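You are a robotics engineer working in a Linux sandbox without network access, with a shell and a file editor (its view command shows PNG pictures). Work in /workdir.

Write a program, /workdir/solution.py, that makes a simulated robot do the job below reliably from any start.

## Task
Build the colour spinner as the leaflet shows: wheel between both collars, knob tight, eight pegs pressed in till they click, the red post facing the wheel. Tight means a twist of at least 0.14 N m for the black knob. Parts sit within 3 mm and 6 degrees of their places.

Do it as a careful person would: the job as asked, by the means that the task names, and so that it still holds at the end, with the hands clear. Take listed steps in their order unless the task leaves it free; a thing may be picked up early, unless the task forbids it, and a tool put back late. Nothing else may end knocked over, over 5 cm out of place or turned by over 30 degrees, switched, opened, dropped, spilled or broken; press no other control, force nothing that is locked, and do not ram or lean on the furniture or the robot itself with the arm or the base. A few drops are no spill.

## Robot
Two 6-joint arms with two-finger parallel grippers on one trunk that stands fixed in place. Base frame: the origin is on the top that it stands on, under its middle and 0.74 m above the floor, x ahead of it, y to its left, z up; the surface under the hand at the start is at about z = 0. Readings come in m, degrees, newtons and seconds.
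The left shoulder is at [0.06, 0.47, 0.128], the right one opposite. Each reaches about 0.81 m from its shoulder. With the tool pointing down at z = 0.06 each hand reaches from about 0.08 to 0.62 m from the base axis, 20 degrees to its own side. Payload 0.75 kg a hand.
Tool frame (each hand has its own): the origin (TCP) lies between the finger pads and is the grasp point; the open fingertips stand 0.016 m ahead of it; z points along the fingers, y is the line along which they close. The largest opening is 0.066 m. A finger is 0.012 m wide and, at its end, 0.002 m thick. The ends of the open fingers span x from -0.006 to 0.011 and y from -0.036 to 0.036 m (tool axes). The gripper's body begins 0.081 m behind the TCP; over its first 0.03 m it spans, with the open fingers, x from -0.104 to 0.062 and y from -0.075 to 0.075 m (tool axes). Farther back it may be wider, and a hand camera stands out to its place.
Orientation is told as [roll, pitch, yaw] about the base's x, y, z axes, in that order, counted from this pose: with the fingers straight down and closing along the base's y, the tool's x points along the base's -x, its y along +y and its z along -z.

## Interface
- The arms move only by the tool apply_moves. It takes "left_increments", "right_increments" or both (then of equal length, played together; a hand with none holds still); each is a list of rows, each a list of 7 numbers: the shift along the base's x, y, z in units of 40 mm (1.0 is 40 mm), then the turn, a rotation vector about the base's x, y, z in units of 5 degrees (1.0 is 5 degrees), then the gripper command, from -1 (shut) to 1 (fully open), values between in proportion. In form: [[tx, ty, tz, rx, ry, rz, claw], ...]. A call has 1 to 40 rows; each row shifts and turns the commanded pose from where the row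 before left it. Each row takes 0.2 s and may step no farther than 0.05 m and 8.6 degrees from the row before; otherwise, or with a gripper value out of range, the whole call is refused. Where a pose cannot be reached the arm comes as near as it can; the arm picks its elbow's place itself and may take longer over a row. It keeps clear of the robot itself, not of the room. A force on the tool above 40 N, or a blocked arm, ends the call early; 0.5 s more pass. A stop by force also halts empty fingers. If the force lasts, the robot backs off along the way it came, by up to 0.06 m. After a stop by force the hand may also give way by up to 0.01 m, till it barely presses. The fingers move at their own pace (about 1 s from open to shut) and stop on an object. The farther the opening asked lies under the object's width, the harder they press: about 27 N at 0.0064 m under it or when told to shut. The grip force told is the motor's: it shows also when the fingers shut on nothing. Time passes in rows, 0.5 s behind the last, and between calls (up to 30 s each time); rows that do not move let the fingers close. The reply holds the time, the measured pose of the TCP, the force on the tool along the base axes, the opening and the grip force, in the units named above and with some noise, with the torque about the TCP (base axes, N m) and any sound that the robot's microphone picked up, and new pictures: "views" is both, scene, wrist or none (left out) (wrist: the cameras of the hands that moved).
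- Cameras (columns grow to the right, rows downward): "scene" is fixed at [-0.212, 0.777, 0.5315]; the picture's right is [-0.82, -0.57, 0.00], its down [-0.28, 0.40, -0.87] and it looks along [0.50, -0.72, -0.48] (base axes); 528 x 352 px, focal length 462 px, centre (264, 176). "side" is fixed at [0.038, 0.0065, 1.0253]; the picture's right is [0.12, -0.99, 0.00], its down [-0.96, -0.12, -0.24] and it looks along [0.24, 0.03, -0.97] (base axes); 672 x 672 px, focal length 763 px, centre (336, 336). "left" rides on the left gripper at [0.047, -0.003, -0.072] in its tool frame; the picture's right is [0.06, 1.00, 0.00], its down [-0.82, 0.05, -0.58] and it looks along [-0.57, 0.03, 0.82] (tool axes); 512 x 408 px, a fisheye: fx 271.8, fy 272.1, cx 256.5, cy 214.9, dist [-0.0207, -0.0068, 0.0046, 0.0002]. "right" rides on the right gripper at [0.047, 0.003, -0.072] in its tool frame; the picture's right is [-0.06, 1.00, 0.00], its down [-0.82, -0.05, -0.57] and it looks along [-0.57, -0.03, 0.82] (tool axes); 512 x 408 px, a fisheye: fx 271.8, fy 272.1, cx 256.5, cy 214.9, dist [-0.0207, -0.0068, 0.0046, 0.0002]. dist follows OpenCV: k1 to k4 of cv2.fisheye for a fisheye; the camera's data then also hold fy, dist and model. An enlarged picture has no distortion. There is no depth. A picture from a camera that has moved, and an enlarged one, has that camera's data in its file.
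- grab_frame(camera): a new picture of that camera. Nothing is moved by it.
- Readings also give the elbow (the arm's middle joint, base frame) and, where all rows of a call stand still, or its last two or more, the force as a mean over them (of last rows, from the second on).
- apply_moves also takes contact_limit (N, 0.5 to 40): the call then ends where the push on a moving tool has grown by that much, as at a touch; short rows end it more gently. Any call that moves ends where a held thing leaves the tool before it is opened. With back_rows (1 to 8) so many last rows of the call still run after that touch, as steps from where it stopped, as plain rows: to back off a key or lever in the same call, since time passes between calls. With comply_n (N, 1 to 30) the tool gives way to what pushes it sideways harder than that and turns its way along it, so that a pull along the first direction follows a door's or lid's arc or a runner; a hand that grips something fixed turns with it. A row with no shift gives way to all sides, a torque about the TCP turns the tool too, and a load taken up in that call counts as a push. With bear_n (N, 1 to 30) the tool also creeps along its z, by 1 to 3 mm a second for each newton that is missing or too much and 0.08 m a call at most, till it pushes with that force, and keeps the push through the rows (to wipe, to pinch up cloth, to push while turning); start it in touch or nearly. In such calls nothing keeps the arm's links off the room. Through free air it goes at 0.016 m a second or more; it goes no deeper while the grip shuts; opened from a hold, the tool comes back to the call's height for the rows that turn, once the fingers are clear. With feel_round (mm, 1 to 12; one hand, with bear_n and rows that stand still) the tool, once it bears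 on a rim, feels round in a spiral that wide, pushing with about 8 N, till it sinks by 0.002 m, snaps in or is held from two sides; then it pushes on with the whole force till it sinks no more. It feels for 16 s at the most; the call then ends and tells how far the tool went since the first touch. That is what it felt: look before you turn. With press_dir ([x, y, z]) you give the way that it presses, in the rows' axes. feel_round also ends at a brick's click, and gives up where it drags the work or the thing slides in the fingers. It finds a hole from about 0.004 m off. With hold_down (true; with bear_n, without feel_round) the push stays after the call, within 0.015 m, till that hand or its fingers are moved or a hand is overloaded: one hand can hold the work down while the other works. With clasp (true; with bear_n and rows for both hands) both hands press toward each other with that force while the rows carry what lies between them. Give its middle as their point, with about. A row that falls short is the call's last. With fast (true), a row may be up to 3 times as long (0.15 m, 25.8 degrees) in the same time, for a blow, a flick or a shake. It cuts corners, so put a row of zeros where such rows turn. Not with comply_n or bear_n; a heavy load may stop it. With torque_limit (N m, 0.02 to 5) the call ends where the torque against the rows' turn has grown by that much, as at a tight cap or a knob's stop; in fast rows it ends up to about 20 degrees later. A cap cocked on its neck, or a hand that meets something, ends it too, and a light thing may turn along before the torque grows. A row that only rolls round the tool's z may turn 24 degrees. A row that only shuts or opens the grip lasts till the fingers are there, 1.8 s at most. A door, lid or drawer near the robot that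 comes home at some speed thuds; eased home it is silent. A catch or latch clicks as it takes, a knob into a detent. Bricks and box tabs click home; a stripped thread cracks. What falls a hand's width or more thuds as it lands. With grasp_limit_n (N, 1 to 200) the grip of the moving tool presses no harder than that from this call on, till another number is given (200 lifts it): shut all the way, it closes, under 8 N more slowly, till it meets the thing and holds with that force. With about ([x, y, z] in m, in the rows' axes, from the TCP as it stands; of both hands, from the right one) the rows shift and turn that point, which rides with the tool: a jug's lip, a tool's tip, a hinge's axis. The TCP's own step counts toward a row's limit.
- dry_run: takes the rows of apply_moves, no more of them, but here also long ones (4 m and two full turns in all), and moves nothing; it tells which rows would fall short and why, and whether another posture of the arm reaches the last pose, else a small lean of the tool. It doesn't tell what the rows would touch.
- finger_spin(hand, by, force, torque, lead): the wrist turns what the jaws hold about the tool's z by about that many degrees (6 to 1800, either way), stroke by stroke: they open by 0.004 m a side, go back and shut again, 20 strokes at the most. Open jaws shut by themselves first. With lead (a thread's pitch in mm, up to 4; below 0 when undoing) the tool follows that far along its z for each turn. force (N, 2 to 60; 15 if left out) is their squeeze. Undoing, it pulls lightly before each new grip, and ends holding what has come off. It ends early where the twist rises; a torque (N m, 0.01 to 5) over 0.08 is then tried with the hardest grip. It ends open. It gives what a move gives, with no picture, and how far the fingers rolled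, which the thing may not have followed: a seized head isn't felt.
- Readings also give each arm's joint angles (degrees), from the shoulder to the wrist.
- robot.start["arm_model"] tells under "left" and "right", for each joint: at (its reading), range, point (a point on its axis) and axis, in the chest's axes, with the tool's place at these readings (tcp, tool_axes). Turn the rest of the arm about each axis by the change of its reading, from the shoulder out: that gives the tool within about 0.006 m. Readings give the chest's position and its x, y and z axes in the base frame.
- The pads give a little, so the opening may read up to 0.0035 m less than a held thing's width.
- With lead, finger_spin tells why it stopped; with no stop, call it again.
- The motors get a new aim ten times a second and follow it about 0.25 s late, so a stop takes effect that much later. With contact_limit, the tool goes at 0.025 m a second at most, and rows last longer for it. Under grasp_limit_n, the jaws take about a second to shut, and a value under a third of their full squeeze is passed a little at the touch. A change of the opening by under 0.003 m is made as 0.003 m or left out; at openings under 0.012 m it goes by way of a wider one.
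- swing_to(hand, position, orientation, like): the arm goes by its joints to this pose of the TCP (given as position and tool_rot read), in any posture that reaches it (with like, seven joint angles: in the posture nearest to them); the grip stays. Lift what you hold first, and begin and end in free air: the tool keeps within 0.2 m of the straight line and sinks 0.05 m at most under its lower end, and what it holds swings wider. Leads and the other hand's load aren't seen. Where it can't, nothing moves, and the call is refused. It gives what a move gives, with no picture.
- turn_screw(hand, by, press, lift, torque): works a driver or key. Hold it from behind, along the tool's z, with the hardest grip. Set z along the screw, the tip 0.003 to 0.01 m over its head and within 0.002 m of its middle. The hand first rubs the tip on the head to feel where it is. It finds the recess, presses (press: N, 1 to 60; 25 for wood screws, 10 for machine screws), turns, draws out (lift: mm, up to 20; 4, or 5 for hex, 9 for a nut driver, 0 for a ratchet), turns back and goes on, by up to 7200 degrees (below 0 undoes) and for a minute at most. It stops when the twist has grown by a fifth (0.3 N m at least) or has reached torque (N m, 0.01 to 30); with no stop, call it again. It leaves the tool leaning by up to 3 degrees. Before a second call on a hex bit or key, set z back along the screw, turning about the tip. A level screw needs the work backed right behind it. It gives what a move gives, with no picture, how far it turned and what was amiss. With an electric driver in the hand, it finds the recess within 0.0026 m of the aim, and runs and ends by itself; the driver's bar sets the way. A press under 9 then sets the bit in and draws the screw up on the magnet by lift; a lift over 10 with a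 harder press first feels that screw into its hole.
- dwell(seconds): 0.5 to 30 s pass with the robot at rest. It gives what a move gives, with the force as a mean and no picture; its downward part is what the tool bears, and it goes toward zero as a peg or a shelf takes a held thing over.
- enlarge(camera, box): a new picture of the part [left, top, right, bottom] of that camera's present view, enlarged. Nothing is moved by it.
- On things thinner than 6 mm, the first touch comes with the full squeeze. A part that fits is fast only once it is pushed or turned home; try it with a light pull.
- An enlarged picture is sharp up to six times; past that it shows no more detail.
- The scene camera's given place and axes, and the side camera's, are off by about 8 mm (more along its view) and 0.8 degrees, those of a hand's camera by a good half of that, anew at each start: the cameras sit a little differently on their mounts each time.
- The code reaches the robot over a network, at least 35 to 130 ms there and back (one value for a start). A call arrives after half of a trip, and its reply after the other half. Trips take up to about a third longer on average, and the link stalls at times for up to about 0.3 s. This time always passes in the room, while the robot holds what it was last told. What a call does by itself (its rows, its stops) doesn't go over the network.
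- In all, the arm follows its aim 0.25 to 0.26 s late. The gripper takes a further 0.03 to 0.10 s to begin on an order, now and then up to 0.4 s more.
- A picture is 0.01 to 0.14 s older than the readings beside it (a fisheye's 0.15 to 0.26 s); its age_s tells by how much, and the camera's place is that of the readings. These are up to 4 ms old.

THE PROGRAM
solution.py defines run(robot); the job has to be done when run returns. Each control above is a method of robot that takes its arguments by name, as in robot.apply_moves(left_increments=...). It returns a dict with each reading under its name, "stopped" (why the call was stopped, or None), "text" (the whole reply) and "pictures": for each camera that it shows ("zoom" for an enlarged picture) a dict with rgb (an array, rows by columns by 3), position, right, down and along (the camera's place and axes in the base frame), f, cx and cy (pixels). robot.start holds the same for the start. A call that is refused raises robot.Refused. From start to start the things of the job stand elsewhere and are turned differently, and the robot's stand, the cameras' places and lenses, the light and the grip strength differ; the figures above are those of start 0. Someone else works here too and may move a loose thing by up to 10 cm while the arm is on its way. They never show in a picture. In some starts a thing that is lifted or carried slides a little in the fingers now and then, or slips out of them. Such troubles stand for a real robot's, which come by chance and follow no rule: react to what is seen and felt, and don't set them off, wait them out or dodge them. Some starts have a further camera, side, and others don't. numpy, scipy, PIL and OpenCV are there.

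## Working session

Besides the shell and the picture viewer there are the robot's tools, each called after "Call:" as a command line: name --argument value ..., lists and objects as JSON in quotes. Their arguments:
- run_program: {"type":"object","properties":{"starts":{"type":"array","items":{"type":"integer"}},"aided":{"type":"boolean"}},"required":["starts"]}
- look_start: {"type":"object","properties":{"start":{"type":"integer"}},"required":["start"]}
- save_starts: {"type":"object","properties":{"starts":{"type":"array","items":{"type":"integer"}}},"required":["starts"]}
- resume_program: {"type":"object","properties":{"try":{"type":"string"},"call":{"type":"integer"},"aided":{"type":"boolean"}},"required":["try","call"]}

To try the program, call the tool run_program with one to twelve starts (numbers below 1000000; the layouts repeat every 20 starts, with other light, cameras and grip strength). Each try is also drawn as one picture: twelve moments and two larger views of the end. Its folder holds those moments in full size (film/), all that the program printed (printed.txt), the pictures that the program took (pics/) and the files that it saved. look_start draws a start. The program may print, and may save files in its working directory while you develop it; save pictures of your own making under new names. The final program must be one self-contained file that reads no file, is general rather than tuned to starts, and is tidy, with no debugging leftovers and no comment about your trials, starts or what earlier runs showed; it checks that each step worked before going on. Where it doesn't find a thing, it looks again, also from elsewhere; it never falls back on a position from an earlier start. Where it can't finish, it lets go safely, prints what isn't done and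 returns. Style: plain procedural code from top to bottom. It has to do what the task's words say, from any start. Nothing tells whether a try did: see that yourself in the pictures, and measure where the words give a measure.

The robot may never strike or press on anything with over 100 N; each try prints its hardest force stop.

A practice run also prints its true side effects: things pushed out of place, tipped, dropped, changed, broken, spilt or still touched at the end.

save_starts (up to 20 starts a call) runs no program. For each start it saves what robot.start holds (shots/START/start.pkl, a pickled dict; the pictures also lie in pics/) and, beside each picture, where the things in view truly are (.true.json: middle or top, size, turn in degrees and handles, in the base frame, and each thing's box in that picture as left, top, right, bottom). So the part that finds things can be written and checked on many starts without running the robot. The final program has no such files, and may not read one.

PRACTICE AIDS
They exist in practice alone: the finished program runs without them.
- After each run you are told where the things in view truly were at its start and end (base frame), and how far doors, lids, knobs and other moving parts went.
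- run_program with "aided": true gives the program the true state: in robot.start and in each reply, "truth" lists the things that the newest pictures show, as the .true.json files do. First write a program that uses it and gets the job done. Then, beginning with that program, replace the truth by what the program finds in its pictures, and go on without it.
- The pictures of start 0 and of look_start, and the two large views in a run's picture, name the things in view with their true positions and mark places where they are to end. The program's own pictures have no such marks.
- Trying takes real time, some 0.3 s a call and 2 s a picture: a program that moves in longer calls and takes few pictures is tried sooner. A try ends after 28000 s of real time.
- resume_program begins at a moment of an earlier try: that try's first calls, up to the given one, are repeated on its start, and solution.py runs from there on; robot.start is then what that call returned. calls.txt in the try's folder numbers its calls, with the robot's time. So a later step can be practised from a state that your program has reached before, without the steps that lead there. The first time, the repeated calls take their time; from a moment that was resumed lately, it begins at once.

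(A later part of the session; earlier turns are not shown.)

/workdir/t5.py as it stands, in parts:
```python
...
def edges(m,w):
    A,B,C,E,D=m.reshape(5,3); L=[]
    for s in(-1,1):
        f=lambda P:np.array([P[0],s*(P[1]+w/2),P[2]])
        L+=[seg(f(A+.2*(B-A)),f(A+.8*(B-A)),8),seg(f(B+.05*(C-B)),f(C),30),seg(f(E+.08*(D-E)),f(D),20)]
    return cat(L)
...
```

Call:
run_program --starts '[412,420,421,425,427,430,432,434,435,438,442,449]' --aided true

```text
start 412: the program ran to its end; ended at 971 s after 350 calls; force stops 0; side effects: none; picture: runs/045_start412/film.png
truly, at the start (base frame, m): spindle base middle [0.302, 0.142, 0.046], turned -88.0 degrees; brass collar middle [0.336, -0.109, 0.02], turned -92.0 degrees; colour wheel middle [0.331, 0.412, 0.022], turned -69.0 degrees; brass collar middle [0.333, -0.162, 0.02], turned -92.0 degrees; red marker post middle [0.355, -0.052, 0.045], turned 178.0 degrees; black knob middle [0.335, -0.239, 0.028], turned 105.0 degrees; white peg middle [0.277, -0.069, 0.02], turned -92.0 degrees; white peg middle [0.275, -0.114, 0.02], turned -92.0 degrees; white peg middle [0.273, -0.159, 0.02], turned -92.0 degrees; white peg middle [0.272, -0.204, 0.02], turned -92.0 degrees; white peg middle [0.229, -0.067, 0.02], turned -92.0 degrees; white peg middle [0.227, -0.112, 0.02], turned -92.0 degrees; white peg middle [0.226, -0.157, 0.02], turned -92.0 degrees; white peg middle [0.224, -0.202, 0.02], turned -92.0 degrees; peg board middle [0.284, -0.136, 0.007], turned -92.0 degrees; colour spinner leaflet middle [0.594, 0.166, 0.133], turned -88.0 degrees
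truly, at the end (base frame, m): spindle base middle [0.303, 0.147, 0.046], turned -88.0 degrees; brass collar middle [0.303, 0.162, 0.074], turned 143.0 degrees; colour wheel middle [0.302, 0.162, 0.052], turned -161.0 degrees; brass collar middle [0.303, 0.162, 0.03], turned -117.0 degrees; red marker post middle [0.304, 0.071, 0.049], turned -88.0 degrees; black knob middle [0.302, 0.162, 0.095], turned 115.0 degrees; white peg middle [0.272, 0.1, 0.052], turned -105.0 degrees; white peg middle [0.364, 0.132, 0.052], turned -30.0 degrees; white peg middle [0.333, 0.224, 0.052], turned 45.0 degrees; white peg middle [0.241, 0.193, 0.052], turned 151.0 degrees; white peg middle [0.325, 0.097, 0.052], turned -76.0 degrees; white peg middle [0.368, 0.184, 0.052], turned 0.0 degrees; white peg middle [0.28, 0.227, 0.052], turned 91.0 degrees; white peg middle [0.237, 0.14, 0.052], turned -164.0 degrees; wheel tray middle [0.331, 0.412, 0.007], turned -69.0 degrees; peg board middle [0.285, -0.136, 0.007], turned -92.0 degrees
The colour spinner is built.

start 420: the program ran to its end; ended at 1161 s after 457 calls; force stops 0; side effects: none; picture: runs/045_start420/film.png
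truly, at the start (base frame, m): spindle base middle [0.295, 0.139, 0.046], turned -93.0 degrees; brass collar middle [0.34, -0.103, 0.02], turned -90.0 degrees; colour wheel middle [0.321, 0.407, 0.022], turned -99.0 degrees; brass collar middle [0.34, -0.157, 0.02], turned -90.0 degrees; red marker post middle [0.358, -0.046, 0.045], turned -180.0 degrees; black knob middle [0.352, -0.219, 0.028], turned -45.0 degrees; white peg middle [0.28, -0.065, 0.02], turned -90.0 degrees; white peg middle [0.28, -0.11, 0.02], turned -90.0 degrees; white peg middle [0.28, -0.155, 0.02], turned -90.0 degrees; white peg middle [0.28, -0.2, 0.02], turned -90.0 degrees; white peg middle [0.232, -0.065, 0.02], turned -90.0 degrees; white peg middle [0.232, -0.11, 0.02], turned -90.0 degrees; white peg middle [0.232, -0.155, 0.02], turned -90.0 degrees; white peg middle [0.232, -0.2, 0.02], turned -90.0 degrees; peg board middle [0.29, -0.133, 0.007], turned -90.0 degrees; colour spinner leaflet middle [0.586, 0.203, 0.133], turned -84.0 degrees
truly, at the end (base frame, m): spindle base middle [0.296, 0.143, 0.046], turned -93.0 degrees; brass collar middle [0.297, 0.158, 0.074], turned -113.0 degrees; colour wheel middle [0.297, 0.158, 0.052], turned 157.0 degrees; brass collar middle [0.297, 0.158, 0.03], turned 32.0 degrees; red marker post middle [0.293, 0.067, 0.049], turned -93.0 degrees; black knob middle [0.297, 0.158, 0.095], turned 82.0 degrees; white peg middle [0.27, 0.095, 0.052], turned -83.0 degrees; white peg middle [0.36, 0.131, 0.052], turned 5.0 degrees; white peg middle [0.324, 0.221, 0.052], turned 127.0 degrees; white peg middle [0.234, 0.185, 0.052], turned -128.0 degrees; white peg middle [0.323, 0.093, 0.052], turned -39.0 degrees; white peg middle [0.361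, 0.183, 0.052], turned 66.0 degrees; white peg middle [0.272, 0.222, 0.052], turned 172.0 degrees; white peg middle [0.233, 0.133, 0.052], turned -113.0 degrees; wheel tray middle [0.321, 0.407, 0.007], turned -99.0 degrees; peg board middle [0.291, -0.134, 0.007], turned -90.0 degrees
The colour spinner is built.

start 421: the program ran to its end; ended at 955 s after 360 calls; force stops 0; side effects: none; picture: runs/045_start421/film.png
truly, at the start (base frame, m): spindle base middle [0.249, 0.131, 0.046], turned 11.0 degrees; brass collar middle [0.334, -0.102, 0.02], turned -89.0 degrees; colour wheel middle [0.322, 0.41, 0.022], turned 125.0 degrees; brass collar middle [0.335, -0.156, 0.02], turned -89.0 degrees; red marker post middle [0.351, -0.045, 0.045], turned -179.0 degrees; black knob middle [0.336, -0.214, 0.028], turned -89.0 degrees; white peg middle [0.274, -0.065, 0.02], turned -89.0 degrees; white peg middle [0.274, -0.11, 0.02], turned -89.0 degrees; white peg middle [0.275, -0.155, 0.02], turned -89.0 degrees; white peg middle [0.275, -0.2, 0.02], turned -89.0 degrees; white peg middle [0.226, -0.066, 0.02], turned -89.0 degrees; white peg middle [0.226, -0.111, 0.02], turned -89.0 degrees; white peg middle [0.227, -0.156, 0.02], turned -89.0 degrees; white peg middle [0.227, -0.201, 0.02], turned -89.0 degrees; colour spinner leaflet middle [0.589, 0.078, 0.133], turned -86.0 degrees; peg board middle [0.285, -0.133, 0.007], turned -89.0 degrees
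truly, at the end (base frame, m): spindle base middle [0.248, 0.132, 0.046], turned 11.0 degrees; brass collar middle [0.234, 0.129, 0.074], turned -135.0 degrees; colour wheel middle [0.234, 0.129, 0.052], turned 29.0 degrees; brass collar middle [0.234, 0.129, 0.03], turned -106.0 degrees; red marker post middle [0.323, 0.147, 0.049], turned 11.0 degrees; black knob middle [0.234, 0.129, 0.095], turned 42.0 degrees; white peg middle [0.215, 0.063, 0.052], turned -64.0 degrees; white peg middle [0.3, 0.11, 0.052], turned 29.0 degrees; white peg middle [0.253, 0.196, 0.052], turned 119.0 degrees; white peg middle [0.167, 0.148, 0.052], turned -150.0 degrees; white peg middle [0.267, 0.069, 0.052], turned -31.0 degrees; white peg middle [0.294, 0.163, 0.052], turned 74.0 degrees; white peg middle [0.2, 0.19, 0.052], turned 165.0 degrees; white peg middle [0.173, 0.096, 0.052], turned -91.0 degrees; wheel tray middle [0.315, 0.405, 0.007], turned -90.0 degrees; peg board middle [0.283, -0.135, 0.007], turned -89.0 degrees
Trouble: the collar is not where it was.
The colour spinner is built.

start 425: the program ran to its end; ended at 1120 s after 445 calls; force stops 0; side effects: none; picture: runs/045_start425/film.png
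truly, at the start (base frame, m): spindle base middle [0.277, 0.11, 0.046], turned 175.0 degrees; brass collar middle [0.294, -0.104, 0.02], turned -95.0 degrees; colour wheel middle [0.27, 0.413, 0.022], turned -99.0 degrees; brass collar middle [0.289, -0.158, 0.02], turned -95.0 degrees; red marker post middle [0.316, -0.049, 0.045], turned 175.0 degrees; black knob middle [0.284, -0.216, 0.028], turned -95.0 degrees; white peg middle [0.237, -0.062, 0.02], turned -95.0 degrees; white peg middle [0.233, -0.107, 0.02], turned -95.0 degrees; white peg middle [0.229, -0.152, 0.02], turned -95.0 degrees; white peg middle [0.226, -0.196, 0.02], turned -95.0 degrees; white peg middle [0.189, -0.058, 0.02], turned -95.0 degrees; white peg middle [0.186, -0.103, 0.02], turned -95.0 degrees; white peg middle [0.182, -0.147, 0.02], turned -95.0 degrees; white peg middle [0.178, -0.192, 0.02], turned -95.0 degrees; colour spinner leaflet middle [0.535, 0.103, 0.133], turned -86.0 degrees; peg board middle [0.241, -0.13, 0.007], turned -95.0 degrees
truly, at the end (base frame, m): spindle base middle [0.277, 0.11, 0.046], turned 175.0 degrees; brass collar middle [0.292, 0.109, 0.074], turned -110.0 degrees; colour wheel middle [0.293, 0.109, 0.052], turned 153.0 degrees; brass collar middle [0.293, 0.109, 0.03], turned -150.0 degrees; red marker post middle [0.203, 0.117, 0.049], turned 174.0 degrees; black knob middle [0.292, 0.108, 0.095], turned -34.0 degrees; white peg middle [0.261, 0.047, 0.052], turned -92.0 degrees; white peg middle [0.354, 0.077, 0.052], turned -3.0 degrees; white peg middle [0.324, 0.17, 0.052], turned 86.0 degrees; white peg middle [0.231, 0.14, 0.052], turned 177.0 degrees; white peg middle [0.314, 0.043, 0.052], turned -63.0 degrees; white peg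 middle [0.358, 0.13, 0.052], turned 41.0 degrees; white peg middle [0.271, 0.174, 0.052], turned 133.0 degrees; white peg middle [0.227, 0.087, 0.052], turned -152.0 degrees; wheel tray middle [0.27, 0.413, 0.007], turned -99.0 degrees; peg board middle [0.241, -0.132, 0.007], turned -95.0 degrees
Trouble: the collar is not where it was.
The colour spinner is built.

start 427: the program ran to its end; ended at 956 s after 361 calls; force stops 0; side effects: none; picture: runs/045_start427/film.png
truly, at the start (base frame, m): spindle base middle [0.271, 0.131, 0.046], turned -87.0 degrees; brass collar middle [0.33, -0.099, 0.02], turned -86.0 degrees; colour wheel middle [0.311, 0.392, 0.022], turned -104.0 degrees; brass collar middle [0.334, -0.153, 0.02], turned -86.0 degrees; red marker post middle [0.344, -0.041, 0.045], turned -176.0 degrees; black knob middle [0.338, -0.21, 0.028], turned -86.0 degrees; white peg middle [0.268, -0.065, 0.02], turned -86.0 degrees; white peg middle [0.271, -0.11, 0.02], turned -86.0 degrees; white peg middle [0.274, -0.155, 0.02], turned -86.0 degrees; white peg middle [0.277, -0.2, 0.02], turned -86.0 degrees; white peg middle [0.22, -0.069, 0.02], turned -86.0 degrees; white peg middle [0.223, -0.113, 0.02], turned -86.0 degrees; white peg middle [0.226, -0.158, 0.02], turned -86.0 degrees; white peg middle [0.229, -0.203, 0.02], turned -86.0 degrees; peg board middle [0.282, -0.132, 0.007], turned -86.0 degrees; colour spinner leaflet middle [0.586, 0.133, 0.133], turned -81.0 degrees
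truly, at the end (base frame, m): spindle base middle [0.271, 0.132, 0.046], turned -87.0 degrees; brass collar middle [0.27, 0.147, 0.074], turned -178.0 degrees; colour wheel middle [0.27, 0.147, 0.052], turned 164.0 degrees; brass collar middle [0.27, 0.147, 0.03], turned -147.0 degrees; red marker post middle [0.274, 0.056, 0.049], turned -87.0 degrees; black knob middle [0.27, 0.147, 0.095], turned -24.0 degrees; white peg middle [0.251, 0.081, 0.052], turned -72.0 degrees; white peg middle [0.336, 0.128, 0.052], turned 18.0 degrees; white peg middle [0.289, 0.214, 0.052], turned 123.0 degrees; white peg middle [0.204, 0.167, 0.052], turned -148.0 degrees; white peg middle [0.303, 0.087, 0.052], turned -29.0 degrees; white peg middle [0.33, 0.181, 0.052], turned 62.0 degrees; white peg middle [0.237, 0.208, 0.052], turned 153.0 degrees; white peg middle [0.209, 0.114, 0.052], turned -149.0 degrees; wheel tray middle [0.311, 0.392, 0.007], turned -104.0 degrees; peg board middle [0.281, -0.132, 0.007], turned -86.0 degrees
The colour spinner is built.

start 430: the program ran to its end; ended at 879 s after 333 calls; force stops 0; side effects: none; picture: runs/045_start430/film.png
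truly, at the start (base frame, m): spindle base middle [0.264, 0.026, 0.046], turned -93.0 degrees; brass collar middle [0.34, -0.203, 0.02], turned -90.0 degrees; colour wheel middle [0.305, 0.306, 0.022], turned -95.0 degrees; brass collar middle [0.34, -0.257, 0.02], turned -90.0 degrees; red marker post middle [0.358, -0.146, 0.045], turned -180.0 degrees; black knob middle [0.34, -0.315, 0.028], turned -90.0 degrees; white peg middle [0.28, -0.165, 0.02], turned -90.0 degrees; white peg middle [0.28, -0.21, 0.02], turned -90.0 degrees; white peg middle [0.28, -0.255, 0.02], turned -90.0 degrees; white peg middle [0.28, -0.3, 0.02], turned -90.0 degrees; white peg middle [0.232, -0.165, 0.02], turned -90.0 degrees; white peg middle [0.232, -0.21, 0.02], turned -90.0 degrees; white peg middle [0.232, -0.255, 0.02], turned -90.0 degrees; white peg middle [0.232, -0.3, 0.02], turned -90.0 degrees; red t-shirt middle [0.344, 0.576, 0.05], its own corners (two of the hem, then the upper outer ends) [[0.301, 0.478, 0.006], [0.319, 0.51, 0.005], [0.384, 0.48, 0.034], [0.369, 0.48, 0.008]], the middle of its top edge [0.366, 0.635, 0.083], 12% lying open; washing basket middle [0.35, 0.58, 0.043], turned -180.0 degrees
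truly, at the end (base frame, m): spindle base middle [0.264, 0.027, 0.046], turned -93.0 degrees; brass collar middle [0.265, 0.042, 0.074], turned -98.0 degrees; colour wheel middle [0.265, 0.042, 0.052], turned -157.0 degrees; brass collar middle [0.265, 0.042, 0.03], turned 12.0 degrees; red marker post middle [0.26, -0.049, 0.049], turned -92.0 degrees; black knob middle [0.265, 0.042, 0.095], turned -51.0 degrees; white peg middle [0.239, -0.022, 0.052], turned -85.0 degrees; white peg middle [0.329, 0.016, 0.052], turned 21.0 degrees; white peg middle [0.291, 0.106, 0.052], turned 112.0 degrees; white peg middle [0.238, 0.106, 0.052], turned 157.0 degrees; white peg middle [0.292, -0.022, 0.052], turned -38.0 degrees; white peg middle [0.329, 0.069, 0.052], turned 51.0 degrees; white peg middle [0.201, 0.068, 0.052], turned -158.0 degrees; white peg middle [0.201, 0.015, 0.052], turned 6.0 degrees; wheel tray middle [0.305, 0.306, 0.007], turned -95.0 degrees; peg board middle [0.289, -0.234, 0.007], turned -90.0 degrees
The colour spinner is built.

start 432: the program ran to its end; ended at 1053 s after 414 calls; force stops 0; side effects: none; picture: runs/045_start432/film.png
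truly, at the start (base frame, m): spindle base middle [0.302, 0.142, 0.046], turned -88.0 degrees; brass collar middle [0.336, -0.109, 0.02], turned -92.0 degrees; colour wheel middle [0.331, 0.412, 0.022], turned -69.0 degrees; brass collar middle [0.333, -0.163, 0.02], turned -92.0 degrees; red marker post middle [0.355, -0.052, 0.045], turned 178.0 degrees; black knob middle [0.335, -0.239, 0.028], turned 105.0 degrees; white peg middle [0.277, -0.069, 0.02], turned -92.0 degrees; white peg middle [0.275, -0.114, 0.02], turned -92.0 degrees; white peg middle [0.273, -0.159, 0.02], turned -92.0 degrees; white peg middle [0.272, -0.204, 0.02], turned -92.0 degrees; white peg middle [0.229, -0.067, 0.02], turned -92.0 degrees; white peg middle [0.227, -0.112, 0.02], turned -92.0 degrees; white peg middle [0.225, -0.157, 0.02], turned -92.0 degrees; white peg middle [0.224, -0.202, 0.02], turned -92.0 degrees; colour spinner leaflet middle [0.594, 0.166, 0.133], turned -88.0 degrees; peg board middle [0.284, -0.137, 0.007], turned -92.0 degrees
truly, at the end (base frame, m): spindle base middle [0.302, 0.143, 0.046], turned -88.0 degrees; brass collar middle [0.302, 0.158, 0.074], turned 143.0 degrees; colour wheel middle [0.302, 0.158, 0.052], turned -161.0 degrees; brass collar middle [0.302, 0.158, 0.03], turned -120.0 degrees; red marker post middle [0.304, 0.067, 0.049], turned -89.0 degrees; black knob middle [0.302, 0.158, 0.095], turned 117.0 degrees; white peg middle [0.272, 0.096, 0.052], turned -105.0 degrees; white peg middle [0.364, 0.128, 0.052], turned -31.0 degrees; white peg middle [0.332, 0.22, 0.052], turned 60.0 degrees; white peg middle [0.24, 0.188, 0.052], turned 139.0 degrees; white peg middle [0.325, 0.093, 0.052], turned -89.0 degrees; white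 peg middle [0.367, 0.181, 0.052], turned 1.0 degrees; white peg middle [0.279, 0.223, 0.052], turned 90.0 degrees; white peg middle [0.237, 0.135, 0.052], turned -163.0 degrees; wheel tray middle [0.331, 0.412, 0.007], turned -69.0 degrees; peg board middle [0.283, -0.137, 0.007], turned -92.0 degrees
The colour spinner is built.

start 434: the program ran to its end; ended at 984 s after 385 calls; force stops 0; side effects: none; picture: runs/045_start434/film.png
truly, at the start (base frame, m): spindle base middle [0.26, 0.029, 0.046], turned -166.0 degrees; brass collar middle [0.346, -0.19, 0.02], turned -123.0 degrees; colour wheel middle [0.286, 0.311, 0.022], turned -75.0 degrees; brass collar middle [0.34, -0.257, 0.02], turned -90.0 degrees; red marker post middle [0.358, -0.146, 0.045], turned -180.0 degrees; black knob middle [0.34, -0.315, 0.028], turned -90.0 degrees; white peg middle [0.28, -0.165, 0.02], turned -90.0 degrees; white peg middle [0.28, -0.21, 0.02], turned -90.0 degrees; white peg middle [0.28, -0.255, 0.02], turned -90.0 degrees; white peg middle [0.28, -0.3, 0.02], turned -90.0 degrees; white peg middle [0.232, -0.165, 0.02], turned -90.0 degrees; white peg middle [0.232, -0.21, 0.02], turned -90.0 degrees; white peg middle [0.232, -0.255, 0.02], turned -90.0 degrees; white peg middle [0.232, -0.3, 0.02], turned -90.0 degrees; colour spinner leaflet middle [0.553, -0.056, 0.133], turned -93.0 degrees; peg board middle [0.29, -0.233, 0.007], turned -90.0 degrees
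truly, at the end (base frame, m): spindle base middle [0.26, 0.029, 0.046], turned -166.0 degrees; brass collar middle [0.275, 0.032, 0.074], turned -138.0 degrees; colour wheel middle [0.275, 0.032, 0.052], turned -162.0 degrees; brass collar middle [0.275, 0.032, 0.03], turned -18.0 degrees; red marker post middle [0.187, 0.01, 0.049], turned -166.0 degrees; black knob middle [0.275, 0.032, 0.095], turned -50.0 degrees; white peg middle [0.244, -0.029, 0.052], turned -87.0 degrees; white peg middle [0.337, 0.001, 0.052], turned 17.0 degrees; white peg middle [0.306, 0.094, 0.052], turned 107.0 degrees; white peg middle [0.254, 0.098, 0.052], turned 168.0 degrees; white peg middle [0.297, -0.033, 0.052], turned -42.0 degrees; white peg middle [0.341, 0.054, 0.052], turned 48.0 degrees; white peg middle [0.214, 0.064, 0.052], turned -163.0 degrees; white peg middle [0.209, 0.011, 0.052], turned -11.0 degrees; wheel tray middle [0.286, 0.311, 0.007], turned -75.0 degrees; peg board middle [0.29, -0.233, 0.007], turned -90.0 degrees
The colour spinner is built.

start 435: the program ran to its end; ended at 970 s after 366 calls; force stops 0; side effects: none; picture: runs/045_start435/film.png
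truly, at the start (base frame, m): spindle base middle [0.294, 0.128, 0.046], turned -96.0 degrees; brass collar middle [0.324, -0.101, 0.02], turned 137.0 degrees; colour wheel middle [0.309, 0.418, 0.022], turned -104.0 degrees; brass collar middle [0.342, -0.156, 0.02], turned -87.0 degrees; red marker post middle [0.354, -0.044, 0.045], turned -177.0 degrees; black knob middle [0.344, -0.214, 0.028], turned -87.0 degrees; white peg middle [0.277, -0.067, 0.02], turned -87.0 degrees; white peg middle [0.28, -0.112, 0.02], turned -87.0 degrees; white peg middle [0.282, -0.157, 0.02], turned -87.0 degrees; white peg middle [0.284, -0.202, 0.02], turned -87.0 degrees; white peg middle [0.23, -0.069, 0.02], turned -87.0 degrees; white peg middle [0.232, -0.114, 0.02], turned -87.0 degrees; white peg middle [0.234, -0.159, 0.02], turned -87.0 degrees; white peg middle [0.236, -0.204, 0.02], turned -87.0 degrees; peg board middle [0.291, -0.134, 0.007], turned -87.0 degrees; colour spinner leaflet middle [0.585, 0.173, 0.133], turned -96.0 degrees
truly, at the end (base frame, m): spindle base middle [0.295, 0.132, 0.046], turned -96.0 degrees; brass collar middle [0.297, 0.147, 0.074], turned -15.0 degrees; colour wheel middle [0.297, 0.147, 0.052], turned 155.0 degrees; brass collar middle [0.297, 0.147, 0.03], turned -114.0 degrees; red marker post middle [0.287, 0.057, 0.049], turned -96.0 degrees; black knob middle [0.297, 0.147, 0.095], turned 18.0 degrees; white peg middle [0.268, 0.085, 0.052], turned -84.0 degrees; white peg middle [0.359, 0.118, 0.052], turned 5.0 degrees; white peg middle [0.326, 0.21, 0.052], turned 94.0 degrees; white peg middle [0.234, 0.177, 0.052], turned -129.0 degrees; white peg middle [0.32, 0.082, 0.052], turned -39.0 degrees; white peg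 middle [0.362, 0.171, 0.052], turned 65.0 degrees; white peg middle [0.273, 0.212, 0.052], turned 172.0 degrees; white peg middle [0.232, 0.124, 0.052], turned -113.0 degrees; wheel tray middle [0.309, 0.418, 0.007], turned -104.0 degrees; peg board middle [0.291, -0.134, 0.007], turned -87.0 degrees
Trouble: the wheel is not where it was.
The colour spinner is built.

start 438: the program ran to its end; ended at 1128 s after 420 calls; force stops 0; side effects: none; picture: runs/045_start438/film.png
truly, at the start (base frame, m): spindle base middle [0.326, 0.15, 0.046], turned -92.0 degrees; brass collar middle [0.34, -0.103, 0.02], turned -90.0 degrees; colour wheel middle [0.334, 0.41, 0.022], turned -76.0 degrees; brass collar middle [0.322, -0.154, 0.02], turned -93.0 degrees; red marker post middle [0.358, -0.046, 0.045], turned -180.0 degrees; black knob middle [0.324, -0.233, 0.028], turned -33.0 degrees; white peg middle [0.28, -0.065, 0.02], turned -90.0 degrees; white peg middle [0.28, -0.11, 0.02], turned -90.0 degrees; white peg middle [0.28, -0.155, 0.02], turned -90.0 degrees; white peg middle [0.28, -0.2, 0.02], turned -90.0 degrees; white peg middle [0.232, -0.065, 0.02], turned -90.0 degrees; white peg middle [0.232, -0.11, 0.02], turned -90.0 degrees; white peg middle [0.232, -0.155, 0.02], turned -90.0 degrees; white peg middle [0.232, -0.2, 0.02], turned -90.0 degrees; peg board middle [0.29, -0.133, 0.007], turned -90.0 degrees; colour spinner leaflet middle [0.598, 0.006, 0.133], turned -90.0 degrees
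truly, at the end (base frame, m): spindle base middle [0.325, 0.15, 0.046], turned -91.0 degrees; brass collar middle [0.325, 0.166, 0.074], turned 134.0 degrees; colour wheel middle [0.325, 0.166, 0.052], turned -157.0 degrees; brass collar middle [0.325, 0.165, 0.03], turned -122.0 degrees; red marker post middle [0.323, 0.075, 0.049], turned -91.0 degrees; black knob middle [0.325, 0.165, 0.095], turned 63.0 degrees; white peg middle [0.299, 0.102, 0.052], turned -39.0 degrees; white peg middle [0.389, 0.139, 0.052], turned 52.0 degrees; white peg middle [0.352, 0.23, 0.052], turned 51.0 degrees; white peg middle [0.261, 0.192, 0.052], turned -118.0 degrees; white peg middle [0.352, 0.102, 0.052], turned -84.0 degrees; white peg middle [0.389, 0.192, 0.052], turned 6.0 degrees; white peg middle [0.299, 0.23, 0.052], turned 99.0 degrees; white peg middle [0.261, 0.139, 0.052], turned -174.0 degrees; wheel tray middle [0.334, 0.41, 0.007], turned -76.0 degrees; peg board middle [0.289, -0.138, 0.007], turned -91.0 degrees
Trouble: the part does not go over the spindle.
Trouble: the knob is not where it was.
The colour spinner is built.

start 442: the program ran to its end; ended at 1046 s after 403 calls; force stops 0; side effects: none; picture: runs/045_start442/film.png
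truly, at the start (base frame, m): spindle base middle [0.321, 0.132, 0.046], turned -157.0 degrees; brass collar middle [0.34, -0.103, 0.02], turned -90.0 degrees; colour wheel middle [0.29, 0.415, 0.022], turned -91.0 degrees; brass collar middle [0.352, -0.144, 0.02], turned 34.0 degrees; red marker post middle [0.358, -0.046, 0.045], turned 180.0 degrees; black knob middle [0.34, -0.215, 0.028], turned -90.0 degrees; white peg middle [0.28, -0.065, 0.02], turned -90.0 degrees; white peg middle [0.28, -0.11, 0.02], turned -90.0 degrees; white peg middle [0.28, -0.155, 0.02], turned -90.0 degrees; white peg middle [0.28, -0.2, 0.02], turned -90.0 degrees; white peg middle [0.232, -0.066, 0.02], turned -90.0 degrees; white peg middle [0.232, -0.111, 0.02], turned -90.0 degrees; white peg middle [0.232, -0.156, 0.02], turned -90.0 degrees; white peg middle [0.232, -0.201, 0.02], turned -90.0 degrees; peg board middle [0.29, -0.133, 0.007], turned -90.0 degrees; colour spinner leaflet middle [0.595, 0.092, 0.133], turned -93.0 degrees
truly, at the end (base frame, m): spindle base middle [0.324, 0.139, 0.046], turned -157.0 degrees; brass collar middle [0.338, 0.145, 0.074], turned 144.0 degrees; colour wheel middle [0.338, 0.145, 0.052], turned -161.0 degrees; brass collar middle [0.338, 0.145, 0.03], turned -26.0 degrees; red marker post middle [0.254, 0.109, 0.049], turned -156.0 degrees; black knob middle [0.338, 0.145, 0.095], turned 38.0 degrees; white peg middle [0.308, 0.083, 0.052], turned -74.0 degrees; white peg middle [0.4, 0.115, 0.052], turned 34.0 degrees; white peg middle [0.368, 0.207, 0.052], turned 138.0 degrees; white peg middle [0.275, 0.175, 0.052], turned -116.0 degrees; white peg middle [0.36, 0.08, 0.052], turned -27.0 degrees; white peg middle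 [0.403, 0.167, 0.052], turned 78.0 degrees; white peg middle [0.315, 0.21, 0.052], turned -176.0 degrees; white peg middle [0.273, 0.122, 0.052], turned -72.0 degrees; wheel tray middle [0.29, 0.415, 0.007], turned -91.0 degrees; peg board middle [0.29, -0.134, 0.007], turned -90.0 degrees
Trouble: stopped in row 5 (right hand): the held thing left the tool.
The colour spinner is built.

start 449: the program ran to its end; ended at 941 s after 344 calls; force stops 0; side effects: none; picture: runs/045_start449/film.png
truly, at the start (base frame, m): spindle base middle [0.312, 0.13, 0.046], turned 173.0 degrees; brass collar middle [0.34, -0.103, 0.02], turned -90.0 degrees; colour wheel middle [0.341, 0.408, 0.022], turned -96.0 degrees; brass collar middle [0.34, -0.157, 0.02], turned -90.0 degrees; red marker post middle [0.358, -0.046, 0.045], turned 180.0 degrees; black knob middle [0.321, -0.224, 0.028], turned -64.0 degrees; white peg middle [0.28, -0.065, 0.02], turned -90.0 degrees; white peg middle [0.28, -0.11, 0.02], turned -90.0 degrees; white peg middle [0.28, -0.156, 0.02], turned -90.0 degrees; white peg middle [0.28, -0.2, 0.02], turned -90.0 degrees; white peg middle [0.232, -0.066, 0.02], turned -90.0 degrees; white peg middle [0.232, -0.111, 0.02], turned -90.0 degrees; white peg middle [0.232, -0.156, 0.02], turned -90.0 degrees; white peg middle [0.232, -0.201, 0.02], turned -90.0 degrees; peg board middle [0.29, -0.133, 0.007], turned -90.0 degrees; colour spinner leaflet middle [0.574, 0.249, 0.133], turned -91.0 degrees
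truly, at the end (base frame, m): spindle base middle [0.315, 0.136, 0.046], turned 173.0 degrees; brass collar middle [0.33, 0.134, 0.074], turned -168.0 degrees; colour wheel middle [0.33, 0.134, 0.052], turned -160.0 degrees; brass collar middle [0.33, 0.134, 0.03], turned 19.0 degrees; red marker post middle [0.24, 0.145, 0.049], turned 174.0 degrees; black knob middle [0.33, 0.134, 0.095], turned 14.0 degrees; white peg middle [0.301, 0.072, 0.052], turned -87.0 degrees; white peg middle [0.392, 0.105, 0.052], turned 3.0 degrees; white peg middle [0.359, 0.197, 0.052], turned 92.0 degrees; white peg middle [0.267, 0.163, 0.052], turned -147.0 degrees; white peg middle [0.354, 0.069, 0.052], turned -41.0 degrees; white peg middle [0.395, 0.158, 0.052], turned 49.0 degrees; white peg middle [0.306, 0.199, 0.052], turned 153.0 degrees; white peg middle [0.265, 0.111, 0.052], turned -87.0 degrees; wheel tray middle [0.341, 0.408, 0.007], turned -96.0 degrees; colour spinner leaflet middle [0.574, 0.249, 0.133], turned -91.0 degrees
The colour spinner is built.
```

```bash
cd /workdir && for d in runs/045_start*; do echo "$d $(grep -A2 STROKE $d/log.txt | sed -E 's/ dq \[[^]]*\]//; s/ lead \[[^]]*\]//; s/miss \[[^]]*\] \[[^]]*\]//; s/move//; s/ +/ /g' | tr '\n' ' ' | cut -c1-230)"; done; python3 - <<'E'
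import re,glob
for d in sorted(glob.glob('/workdir/runs/04[25]_start*')):
    t=open(d+'/log.txt').read()
    s=''
    for p in t.split('PICK peg ')[1:]:
        p=p.split('PICK')[0]
        if '  LAND' in p: s+=str(p.count('  LAND'))+('' if 'SNAP' in p else 'x')
    print(d[-12:],s,'stud',t.count('STUD'),'bear',t.count('BEAR'),re.findall(r'TROUBLE (.{0,50})',t), re.findall(r'TURN \S+ \((.*?)\)',t)[:2])
E
```

```text
runs/045_start412  STROKE 8 [0.59, 0.62] [304.5 162.1 103.1]  l 492.7 [304.5 162.1 103.1] F [-2.2 0.3 0.1] M [-14. 0. -19.] w 0.0302 32.9   l 494.3 [305.3 162.6 103.5] F [-0.7 -0.5 -0.8] M [-4. 0. -3.] w 0.0493 0.0  
runs/045_start420  STROKE 8 [0.49, 0.47] [298.3 156.1 105.4]  l 498.6 [298.3 156.1 105.4] F [ 1.8 -0.4 -0.6] M [ 4. -2. -7.] w 0.0303 23.9   l 500.4 [298.2 155.9 105.5] F [ 0.8 -0.9 -0.2] M [12. 1. -3.] w 0.0494 0.1  
runs/045_start421  STROKE 8 [0.65, 0.62] [236.8 130.5 105.6]  l 478.9 [236.8 130.5 105.6] F [ 1.1 -2.3 0. ] M [-4. -8. -6.] w 0.03 32.9   l 480.5 [235.9 130.8 105.6] F [ 0.4 -1.9 0. ] M [-3. -5. -4.] w 0.0492 0.0  
runs/045_start425  STROKE 8 [0.45, 0.45] [293. 107.3 104.9]  l 499.6 [293. 107.3 104.9] F [ 0.8 -0.2 0.7] M [-10. -5. 0.] w 0.0304 20.0   l 501.2 [292.8 107.2 105. ] F [ 0.2 0.7 -0.1] M [ 2. -3. 1.] w 0.0484 0.0  
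runs/045_start427  STROKE 8 [0.45, 0.44] [272.7 150.1 105.6]  l 463.8 [272.7 150.1 105.7] F [ 0.2 1.6 -0.6] M [ 5. -3. 6.] w 0.0304 26.8   l 465.6 [272.4 149.8 105.7] F [ 0. -0.2 -0.2] M [7. 0. 0.] w 0.0494 0.0  
runs/045_start430  STROKE 8 [0.41, 0.36] [261.8 37.2 106.8]  r 435.6 [261.8 36.9 106.9] F [-3.3 -5.6 -1. ] M [16. -6. 4.] w 0.0301 25.1   r 437.1 [261.7 37.8 107.5] F [ 0.4 0.1 -0.8] M [-4. -3. -4.] w 0.0493 0.2  
runs/045_start432  STROKE 8 [0.59, 0.59] [305. 159.1 105. ]  l 479.6 [305.1 159.1 105. ] F [ 1.7 -2.7 4.2] M [ 43. 7. -11.] w 0.0302 32.9   l 481.2 [304.9 159.3 104.9] F [ 1. -1.4 0.6] M [-1. 3. -7.] w 0.0493 0.1  
runs/045_start434  STROKE 8 [0.61, 0.63] [268. 35.1 105.8]  r 446.2 [267.8 35. 105.9] F [ 0.9 0.8 -0.9] M [ 1. 6. 14.] w 0.0301 33.1   r 447.9 [267.5 34.1 107.6] F [-1.1 -2.6 -0.9] M [ 0. 0. -1.] w 0.0491 0.1  
runs/045_start435  STROKE 8 [0.6, 0.6] [304.5 145.8 105.3]  l 474.9 [304.4 145.7 105.3] F [ 3.2 -4.2 0.4] M [33. 6. 8.] w 0.0301 32.5   l 476.9 [304.1 146. 105.4] F [-0.6 0.2 -0.3] M [-3. 0. 0.] w 0.0493 0.0  
runs/045_start438  STROKE 8 [0.38, 0.26] [326.9 161.9 105.8]  l 582.8 [326.9 161.9 105.8] F [1.4 0.9 0. ] M [ 7. -9. -11.] w 0.0305 24.9   l 584.6 [325.2 160.7 105.8] F [ 0.2 0.6 -0.7] M [-1. 0. -6.] w 0.0494 0.1  
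runs/045_start442  STROKE 8 [0.63, 0.57] [335.9 144.9 105.6]  l 503.8 [335.9 144.9 105.7] F [ 4.8 -4.6 0.6] M [26. 3. 15.] w 0.03 32.7   l 505.6 [334.9 146.3 105.9] F [ 0.1 -0.4 -0.8] M [ 0. 0. -1.] w 0.0492 0.0  
runs/045_start449  STROKE 8 [0.47, 0.45] [335.6 131.6 105. ]  l 473.1 [335.6 131.5 104.9] F [ 1.9 -2.2 -0.9] M [ 7. -2. 16.] w 0.0302 24.1   l 474.7 [335.2 131.5 105. ] F [ 1.2 -0.2 -1.2] M [ 1. -3. -2.] w 0.0493 0.1  
042_start402 41221211 stud 1 bear 1 [] ['20, 0', '20, 0']
042_start403 11211121 stud 1 bear 1 [] ['20, 0', '20, 0']
042_start404 21111111 stud 1 bear 1 [] ['20, 15', '15, 0']
042_start406 71211111 stud 1 bear 2 [] ['15, 15', '15, 0']
042_start408 12121211 stud 1 bear 5 ['the post does not enter its socket'] ['15, 0', '15, 0']
042_start409 11211121 stud 1 bear 2 [] ['20, 0', '20, 0']
042_start411 21412225 stud 1 bear 2 [] ['25, 15', '25, 15']
042_start412  stud 3 bear 2 ['the wheel is not to be found', 'the wheel is not to be found', 'the wheel is not to be found', 'the wheel is not to be found', 'the wheel is not to be found', 'the wheel is not to be found'] []
042_start413 13411111 stud 1 bear 1 [] ['15, 0', '15, 0']
042_start416 11111121 stud 1 bear 1 [] ['15, 15', '15, 0']
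042_start417 12211111 stud 3 bear 0 [] ['15, 0', '15, 0']
042_start419 11111112 stud 1 bear 0 [] ['15, 0', '15, 0']
045_start412 11111211 stud 1 bear 4 [] ['25, 0', '25, 0']
045_start420 12222273 stud 1 bear 5 [] ['25, 0', '25, 0']
045_start421 11211111 stud 1 bear 1 ['the collar is not where it was'] ['15, 15', '15, 15']
045_start425 12712411 stud 1 bear 2 ['the collar is not where it was'] ['15, 0', '15, 0']
045_start427 21111112 stud 1 bear 1 [] ['20, 0', '20, 15']
045_start430 11211111 stud 1 bear 3 [] ['15, 0', '15, 0']
045_start432 15221141 stud 1 bear 2 [] ['25, 0', '25, 0']
045_start434 41114111 stud 1 bear 2 [] ['15, 0', '15, 0']
045_start435 11111114 stud 1 bear 2 ['the wheel is not where it was'] ['20, 0', '20, 0']
045_start438 23421111 stud 2 bear 4 ['the part does not go over the spindle', 'the knob is not where it was'] ['25, 0', '25, 0']
045_start442 11332211 stud 1 bear 2 ['stopped in row 5 (right hand): the held thing left'] ['25, 0', '25, 0']
045_start449 11111111 stud 1 bear 2 [] ['20, 0', '20, 0']
```

```bash
cd /workdir && cat > t96.py <<'E'
import re,glob,sys
for d in sorted(glob.glob('/workdir/runs/04[25]_start*')):
    t=open(d+'/log.txt').read()
    for p in t.split('PICK peg ')[1:]:
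        p=p.split('PICK')[0]
        if p.count('  LAND')>=int(sys.argv[1]):
            print(d[-12:],p.split('\n')[0][:40])
            parts=p.split('  LAND ')
            for before,q in zip(parts,parts[1:]):
                hv=re.findall(r'hover miss (\[.*?\])',before)[-1]; held=re.findall(r'held peg (\S+) .*? in tool (\[.*?\])',before)[-1]
                shot=re.findall(r'SHOT (\d+)',before)[-1]; w=re.findall(r'see wheel (\S+) .*? at \[.*?\] (\S+)',before)[-1]
                pr=re.findall(r'PRESS (\d+) (\[.*?\]) (\[.*?\])',q)
                print('   ',shot,'hov',hv,held[0],held[1],'w',*w,'land',re.match(r'\S+ \S+ (\[.*?\])',q)[1],'end',*pr[-1][:2])
E
python3 t96.py 5 | sed -E 's/ +/ /g' | cut -c1-170
```

```text
042_start406 right lean 15 spin 60 yaw 60 merit 0.94 
 67 hov [ 0.8 -0. -0.8] 0.86 [ 5.4 -0.2 20.8] w 0.97 -35.9 land [-0.4 -0.9 6.3] end 8 [ 0.7 -0.8 5.4]
 71 hov [-0.5 -0.2 1.9] 0.79 [ 5.8 -0. 20.3] w 0.97 -39.2 land [-0.3 -0.9 6.2] end 8 [ 1.8 -1.4 5.7]
 74 hov [ 0.6 0.2 -0.6] 0.83 [ 5.9 -0.1 20.2] w 0.97 -36.9 land [-0.7 0.1 6.9] end 8 [0.1 0.4 5.5]
 77 hov [ 0.4 -0.2 -0. ] 0.79 [ 5.9 -0.1 20.1] w 0.99 -31.3 land [ 0.5 -1.1 7.2] end 8 [ 1.3 -2. 5.9]
 81 hov [-0.5 -0.5 -0.8] 0.90 [ 6.6 -0.1 22.5] w 0.99 -25.5 land [ 0.8 -1.8 8.2] end 8 [ 2.1 -3.5 5.9]
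 82 hov [ 0.5 -0.1 0.9] 0.90 [ 6.5 -0.1 22.8] w 0.99 -25.5 land [ 0.6 -0.5 6.4] end 8 [ 1. -1.3 5.3]
 86 hov [ 0.5 -0.6 1.3] 0.88 [ 6.5 -0.1 22.8] w 0.99 -26.6 land [ 0.6 -1. 6.2] end 12 [ 0.4 -2.4 -3.1]
042_start411 right lean 15 spin 60 yaw 60 merit 0.92 
 171 hov [0.5 0.5 0.1] 1.00 [ 6.3 -0.1 21.2] w 0.97 -105.0 land [-1.8 -0.3 5.4] end 12 [-2.1 -1.1 4.4]
 173 hov [-1. -0. -1.5] 0.92 [ 6.3 -0. 21.2] w 0.96 -103.7 land [ 0.2 -1.1 7.2] end 12 [ 0.7 -2.5 4.8]
 176 hov [-0.8 -0.2 -1.1] 0.88 [ 6.4 -0. 21.1] w 0.99 -105.7 land [ 0.9 -1.5 6.9] end 12 [ 1.4 -1.9 4.1]
 181 hov [-0.7 1.4 -3.1] 0.97 [ 6.7 -0.1 20.9] w 0.98 -104.7 land [ 0.3 -0.7 8.2] end 12 [ 0.2 -2.2 4.1]
 186 hov [ 0.4 -0.5 0.5] 1.00 [ 6.6 -0.2 20.9] w 0.97 -104.2 land [-0.2 -0.9 5.7] end 12 [-1.2 -3.1 -3.7]
045_start420 right lean 20 spin 60 yaw 60 merit 0.98 
 143 hov [ 0.6 -0.6 1.1] 1.00 [ 3.9 0. 19.7] w 0.95 -159.5 land [ 0. -0.8 6.7] end 8 [ 1.5 -1.1 5.9]
 146 hov [ 0.5 0. -0.2] 0.93 [ 4. 0. 19.6] w 0.96 -155.5 land [0. 0.2 6.7] end 8 [ 1.3 -0.7 6. ]
 148 hov [ 0.6 0.4 -1.1] 0.96 [ 3.9 -0.1 19.6] w 0.96 -153.1 land [0.1 0.1 7. ] end 8 [ 0.8 -1. 5.8]
 150 hov [-0.8 -0. -0.8] 0.87 [ 4.4 -0. 19. ] w 0.96 -150.3 land [-0.4 -0.9 7.7] end 8 [ 0.5 -2.2 6.1]
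 152 hov [0.6 0.3 1.2] 0.97 [ 3.9 -0.1 19.5] w 0.95 -150.8 land [-0.5 -0.6 6.5] end 8 [ 0.8 -1.5 5.8]
 157 hov [ 0.1 -0.2 1.1] 0.97 [ 3.8 -0.1 19.6] w 0.95 -151.8 land [ 0.2 -1.1 6.3] end 8 [ 1.1 -1.9 5.6]
 162 hov [ 0.4 -0.2 0.2] 0.97 [ 3.8 -0.1 19.6] w 0.92 -146.5 land [-0.9 -0.2 6.4] end 15 [-0.1 -1.4 -2.9]
045_start425 right lean 15 spin 60 yaw 60 merit 0.98 
 89 hov [-0.9 -0.3 -3.7] 0.86 [ 5.8 -0.1 20.2] w 0.95 16.0 land [ 0.6 -0.7 8.5] end 8 [ 1.4 -0.9 6.6]
 92 hov [-0.2 -0.2 -1.3] 0.75 [ 5.6 -0.1 20.5] w 0.97 15.5 land [-0.1 -1.5 7.3] end 8 [ 0.6 -1.5 6.2]
 94 hov [-0.5 -0. 0.1] 0.86 [ 5.6 -0.1 20.4] w 0.98 20.4 land [ 0.6 -0.1 6.7] end 8 [ 1.4 -0.1 6.2]
 96 hov [-1.1 -0.1 -0.2] 0.75 [ 5.5 -0.1 20.5] w 0.96 20.7 land [ 1.1 -0.4 7. ] end 8 [ 3. -0.3 6.5]
 101 hov [-1.1 -0.1 1. ] 0.86 [ 5.6 -0.1 20.4] w 0.98 17.9 land [ 2. -1.6 6.9] end 8 [ 4. -1.9 6.4]
 104 hov [ 0.3 0.4 -2.2] 0.89 [ 5.3 -0. 20.7] w 0.99 18.1 land [ 0.7 -0.9 8.3] end 8 [ 1.8 -1.6 5.7]
 107 hov [-0.6 0. -2.4] 0.80 [ 6.7 0. 19.3] w 0.99 18.6 land [-1. -1.2 8.4] end 12 [-0.1 -1.2 -1.7]
045_start432 right lean 20 spin 105 yaw -255 merit 0.
 77 hov [ 0.2 -0.3 2.9] 0.97 [ 8.9 -0.1 18.8] w 0.94 21.8 land [ 1.4 -2.1 6.8] end 8 [ 1.9 -2.6 6. ]
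 78 hov [-0.4 0.3 -1.5] 0.81 [ 9.2 -0. 18.4] w 0.92 22.9 land [0.1 0.1 8. ] end 8 [1.2 0.1 6.3]
 80 hov [-0. 0.2 -0.4] 0.94 [ 9.1 -0.1 18.5] w 0.94 19.5 land [ 0.9 -1. 6.9] end 8 [ 1.9 -1.2 6.5]
 82 hov [-0.3 -0.2 1.6] 0.88 [ 9.2 -0.1 18.5] w 0.91 19.4 land [ 0. -0.2 7.1] end 8 [ 1.6 -0. 6.5]
 85 hov [-0.4 -0.5 0. ] 0.90 [ 9.1 -0.1 18.6] w 0.91 24.8 land [-0.9 -0.6 7. ] end 12 [-1. -0.6 -2.1]
```

```bash
cd /workdir && cat > t97.py <<'E'
import re,glob,sys,numpy as np
np.set_printoptions(precision=2,suppress=True,linewidth=200)
A=lambda s: np.array(s.split(),float)
ASIDE=np.array([(0, 0), (0.5, -0.6), (-0.8, 0.4), (1.1, 0.6), (-0.5, -1.1), (0, 1.2), (1.5, -0.4)])
rows=[]
for d in sorted(glob.glob('/workdir/runs/03[04]_start*')+glob.glob('/workdir/runs/04[0125]_start*')):
    try: t=open(d+'/log.txt').read()
    except: continue
    for p in t.split('PICK peg ')[1:]:
        p=p.split('PICK')[0].split('TROUBLE')[0]
        if not p.startswith('right'): continue
        lean=re.match(r'right lean (\S+)',p)[1]
        parts=p.split('  LAND ')
        for k,(before,q) in enumerate(zip(parts,parts[1:])):
            pr=re.findall(r'PRESS (\d+) \[(.*?)\] \[(.*?)\] (\w+)',q)
            if not pr: continue
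            land=A(re.match(r'\S+ \S+ \[(.*?)\]',q)[1]); hv=A(re.findall(r'hover miss \[(.*?)\]',before)[-1])
            rows.append((k,*(land[:2]-ASIDE[k]),land[2],*(A(pr[0][1])[:2]-ASIDE[k]),*hv,float(lean),pr[-1][3]=='True'))
R=np.array(rows); print(len(R))
for k in range(7): print(k,(R[:,0]==k).sum(),R[R[:,0]==k,-1].mean().round(2))
def tab(name,v,edges,sel=None):
    sel=np.ones(len(R),bool) if sel is None else sel
    print(name,' | '.join('%.1f..%.1f: %d/%d'%(a,b,R[sel&(v>=a)&(v<b),-1].sum(),(sel&(v>=a)&(v<b)).sum()) for a,b in zip(edges,edges[1:])))
E_=[-4,-1.5,-1,-0.5,0,0.5,1,4]
for nm,sel in (('first',R[:,0]==0),('later',R[:,0]>0)):
    print(nm)
    tab(' land x',R[:,1],E_,sel); tab(' land y',R[:,2],E_,sel); tab(' land z',R[:,3],[3,5,5.5,6,6.5,7,8,10],sel); tab(' p4 x',R[:,4],E_,sel); tab(' p4 y',R[:,5],E_,sel); tab(' hov z',R[:,8],[-5,-2,-1,0,1,2,5],sel); tab(' lean',R[:,9],[0,8,13,18,23,28,50],sel)
F=R[R[:,0]==0]; print(F[:,1:4].mean(0),F[:,1:4].std(0))
E
python3 t97.py | cut -c1-220
```

```text
643
0 411 0.67
1 136 0.68
2 44 0.41
3 25 0.44
4 14 0.43
5 8 0.25
6 5 0.8
first
 land x -4.0..-1.5: 0/2 | -1.5..-1.0: 5/9 | -1.0..-0.5: 23/33 | -0.5..0.0: 120/164 | 0.0..0.5: 109/158 | 0.5..1.0: 17/40 | 1.0..4.0: 0/5
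 land y -4.0..-1.5: 4/22 | -1.5..-1.0: 16/47 | -1.0..-0.5: 36/95 | -0.5..0.0: 116/133 | 0.0..0.5: 94/103 | 0.5..1.0: 7/10 | 1.0..4.0: 1/1
 land z 3.0..5.0: 3/3 | 5.0..5.5: 10/12 | 5.5..6.0: 24/28 | 6.0..6.5: 63/89 | 6.5..7.0: 83/144 | 7.0..8.0: 83/122 | 8.0..10.0: 7/12
 p4 x -4.0..-1.5: 1/3 | -1.5..-1.0: 4/6 | -1.0..-0.5: 14/19 | -0.5..0.0: 72/82 | 0.0..0.5: 139/158 | 0.5..1.0: 39/64 | 1.0..4.0: 5/79
 p4 y -4.0..-1.5: 10/42 | -1.5..-1.0: 25/59 | -1.0..-0.5: 57/98 | -0.5..0.0: 109/127 | 0.0..0.5: 64/72 | 0.5..1.0: 9/13 | 1.0..4.0: 0/0
 hov z -5.0..-2.0: 13/19 | -2.0..-1.0: 32/41 | -1.0..0.0: 90/139 | 0.0..1.0: 116/162 | 1.0..2.0: 18/40 | 2.0..5.0: 5/10
 lean 0.0..8.0: 6/10 | 8.0..13.0: 40/49 | 13.0..18.0: 146/207 | 18.0..23.0: 66/105 | 23.0..28.0: 12/32 | 28.0..50.0: 4/8
later
 land x -4.0..-1.5: 7/10 | -1.5..-1.0: 12/19 | -1.0..-0.5: 50/82 | -0.5..0.0: 44/60 | 0.0..0.5: 14/28 | 0.5..1.0: 6/19 | 1.0..4.0: 0/14
 land y -4.0..-1.5: 1/17 | -1.5..-1.0: 7/20 | -1.0..-0.5: 21/46 | -0.5..0.0: 30/45 | 0.0..0.5: 63/76 | 0.5..1.0: 9/25 | 1.0..4.0: 2/3
 land z 3.0..5.0: 2/5 | 5.0..5.5: 8/8 | 5.5..6.0: 14/21 | 6.0..6.5: 43/64 | 6.5..7.0: 39/70 | 7.0..8.0: 23/51 | 8.0..10.0: 3/12
 p4 x -4.0..-1.5: 5/10 | -1.5..-1.0: 10/11 | -1.0..-0.5: 29/39 | -0.5..0.0: 60/72 | 0.0..0.5: 24/38 | 0.5..1.0: 4/22 | 1.0..4.0: 1/39
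 p4 y -4.0..-1.5: 7/33 | -1.5..-1.0: 9/26 | -1.0..-0.5: 30/49 | -0.5..0.0: 45/53 | 0.0..0.5: 30/42 | 0.5..1.0: 10/25 | 1.0..4.0: 2/4
 hov z -5.0..-2.0: 5/10 | -2.0..-1.0: 5/21 | -1.0..0.0: 42/74 | 0.0..1.0: 57/88 | 1.0..2.0: 19/30 | 2.0..5.0: 5/9
 lean 0.0..8.0: 4/9 | 8.0..13.0: 8/10 | 13.0..18.0: 59/99 | 18.0..23.0: 38/74 | 23.0..28.0: 20/33 | 28.0..50.0: 4/7
[-0.06 -0.47  6.72] [0.45 0.64 0.69]
```

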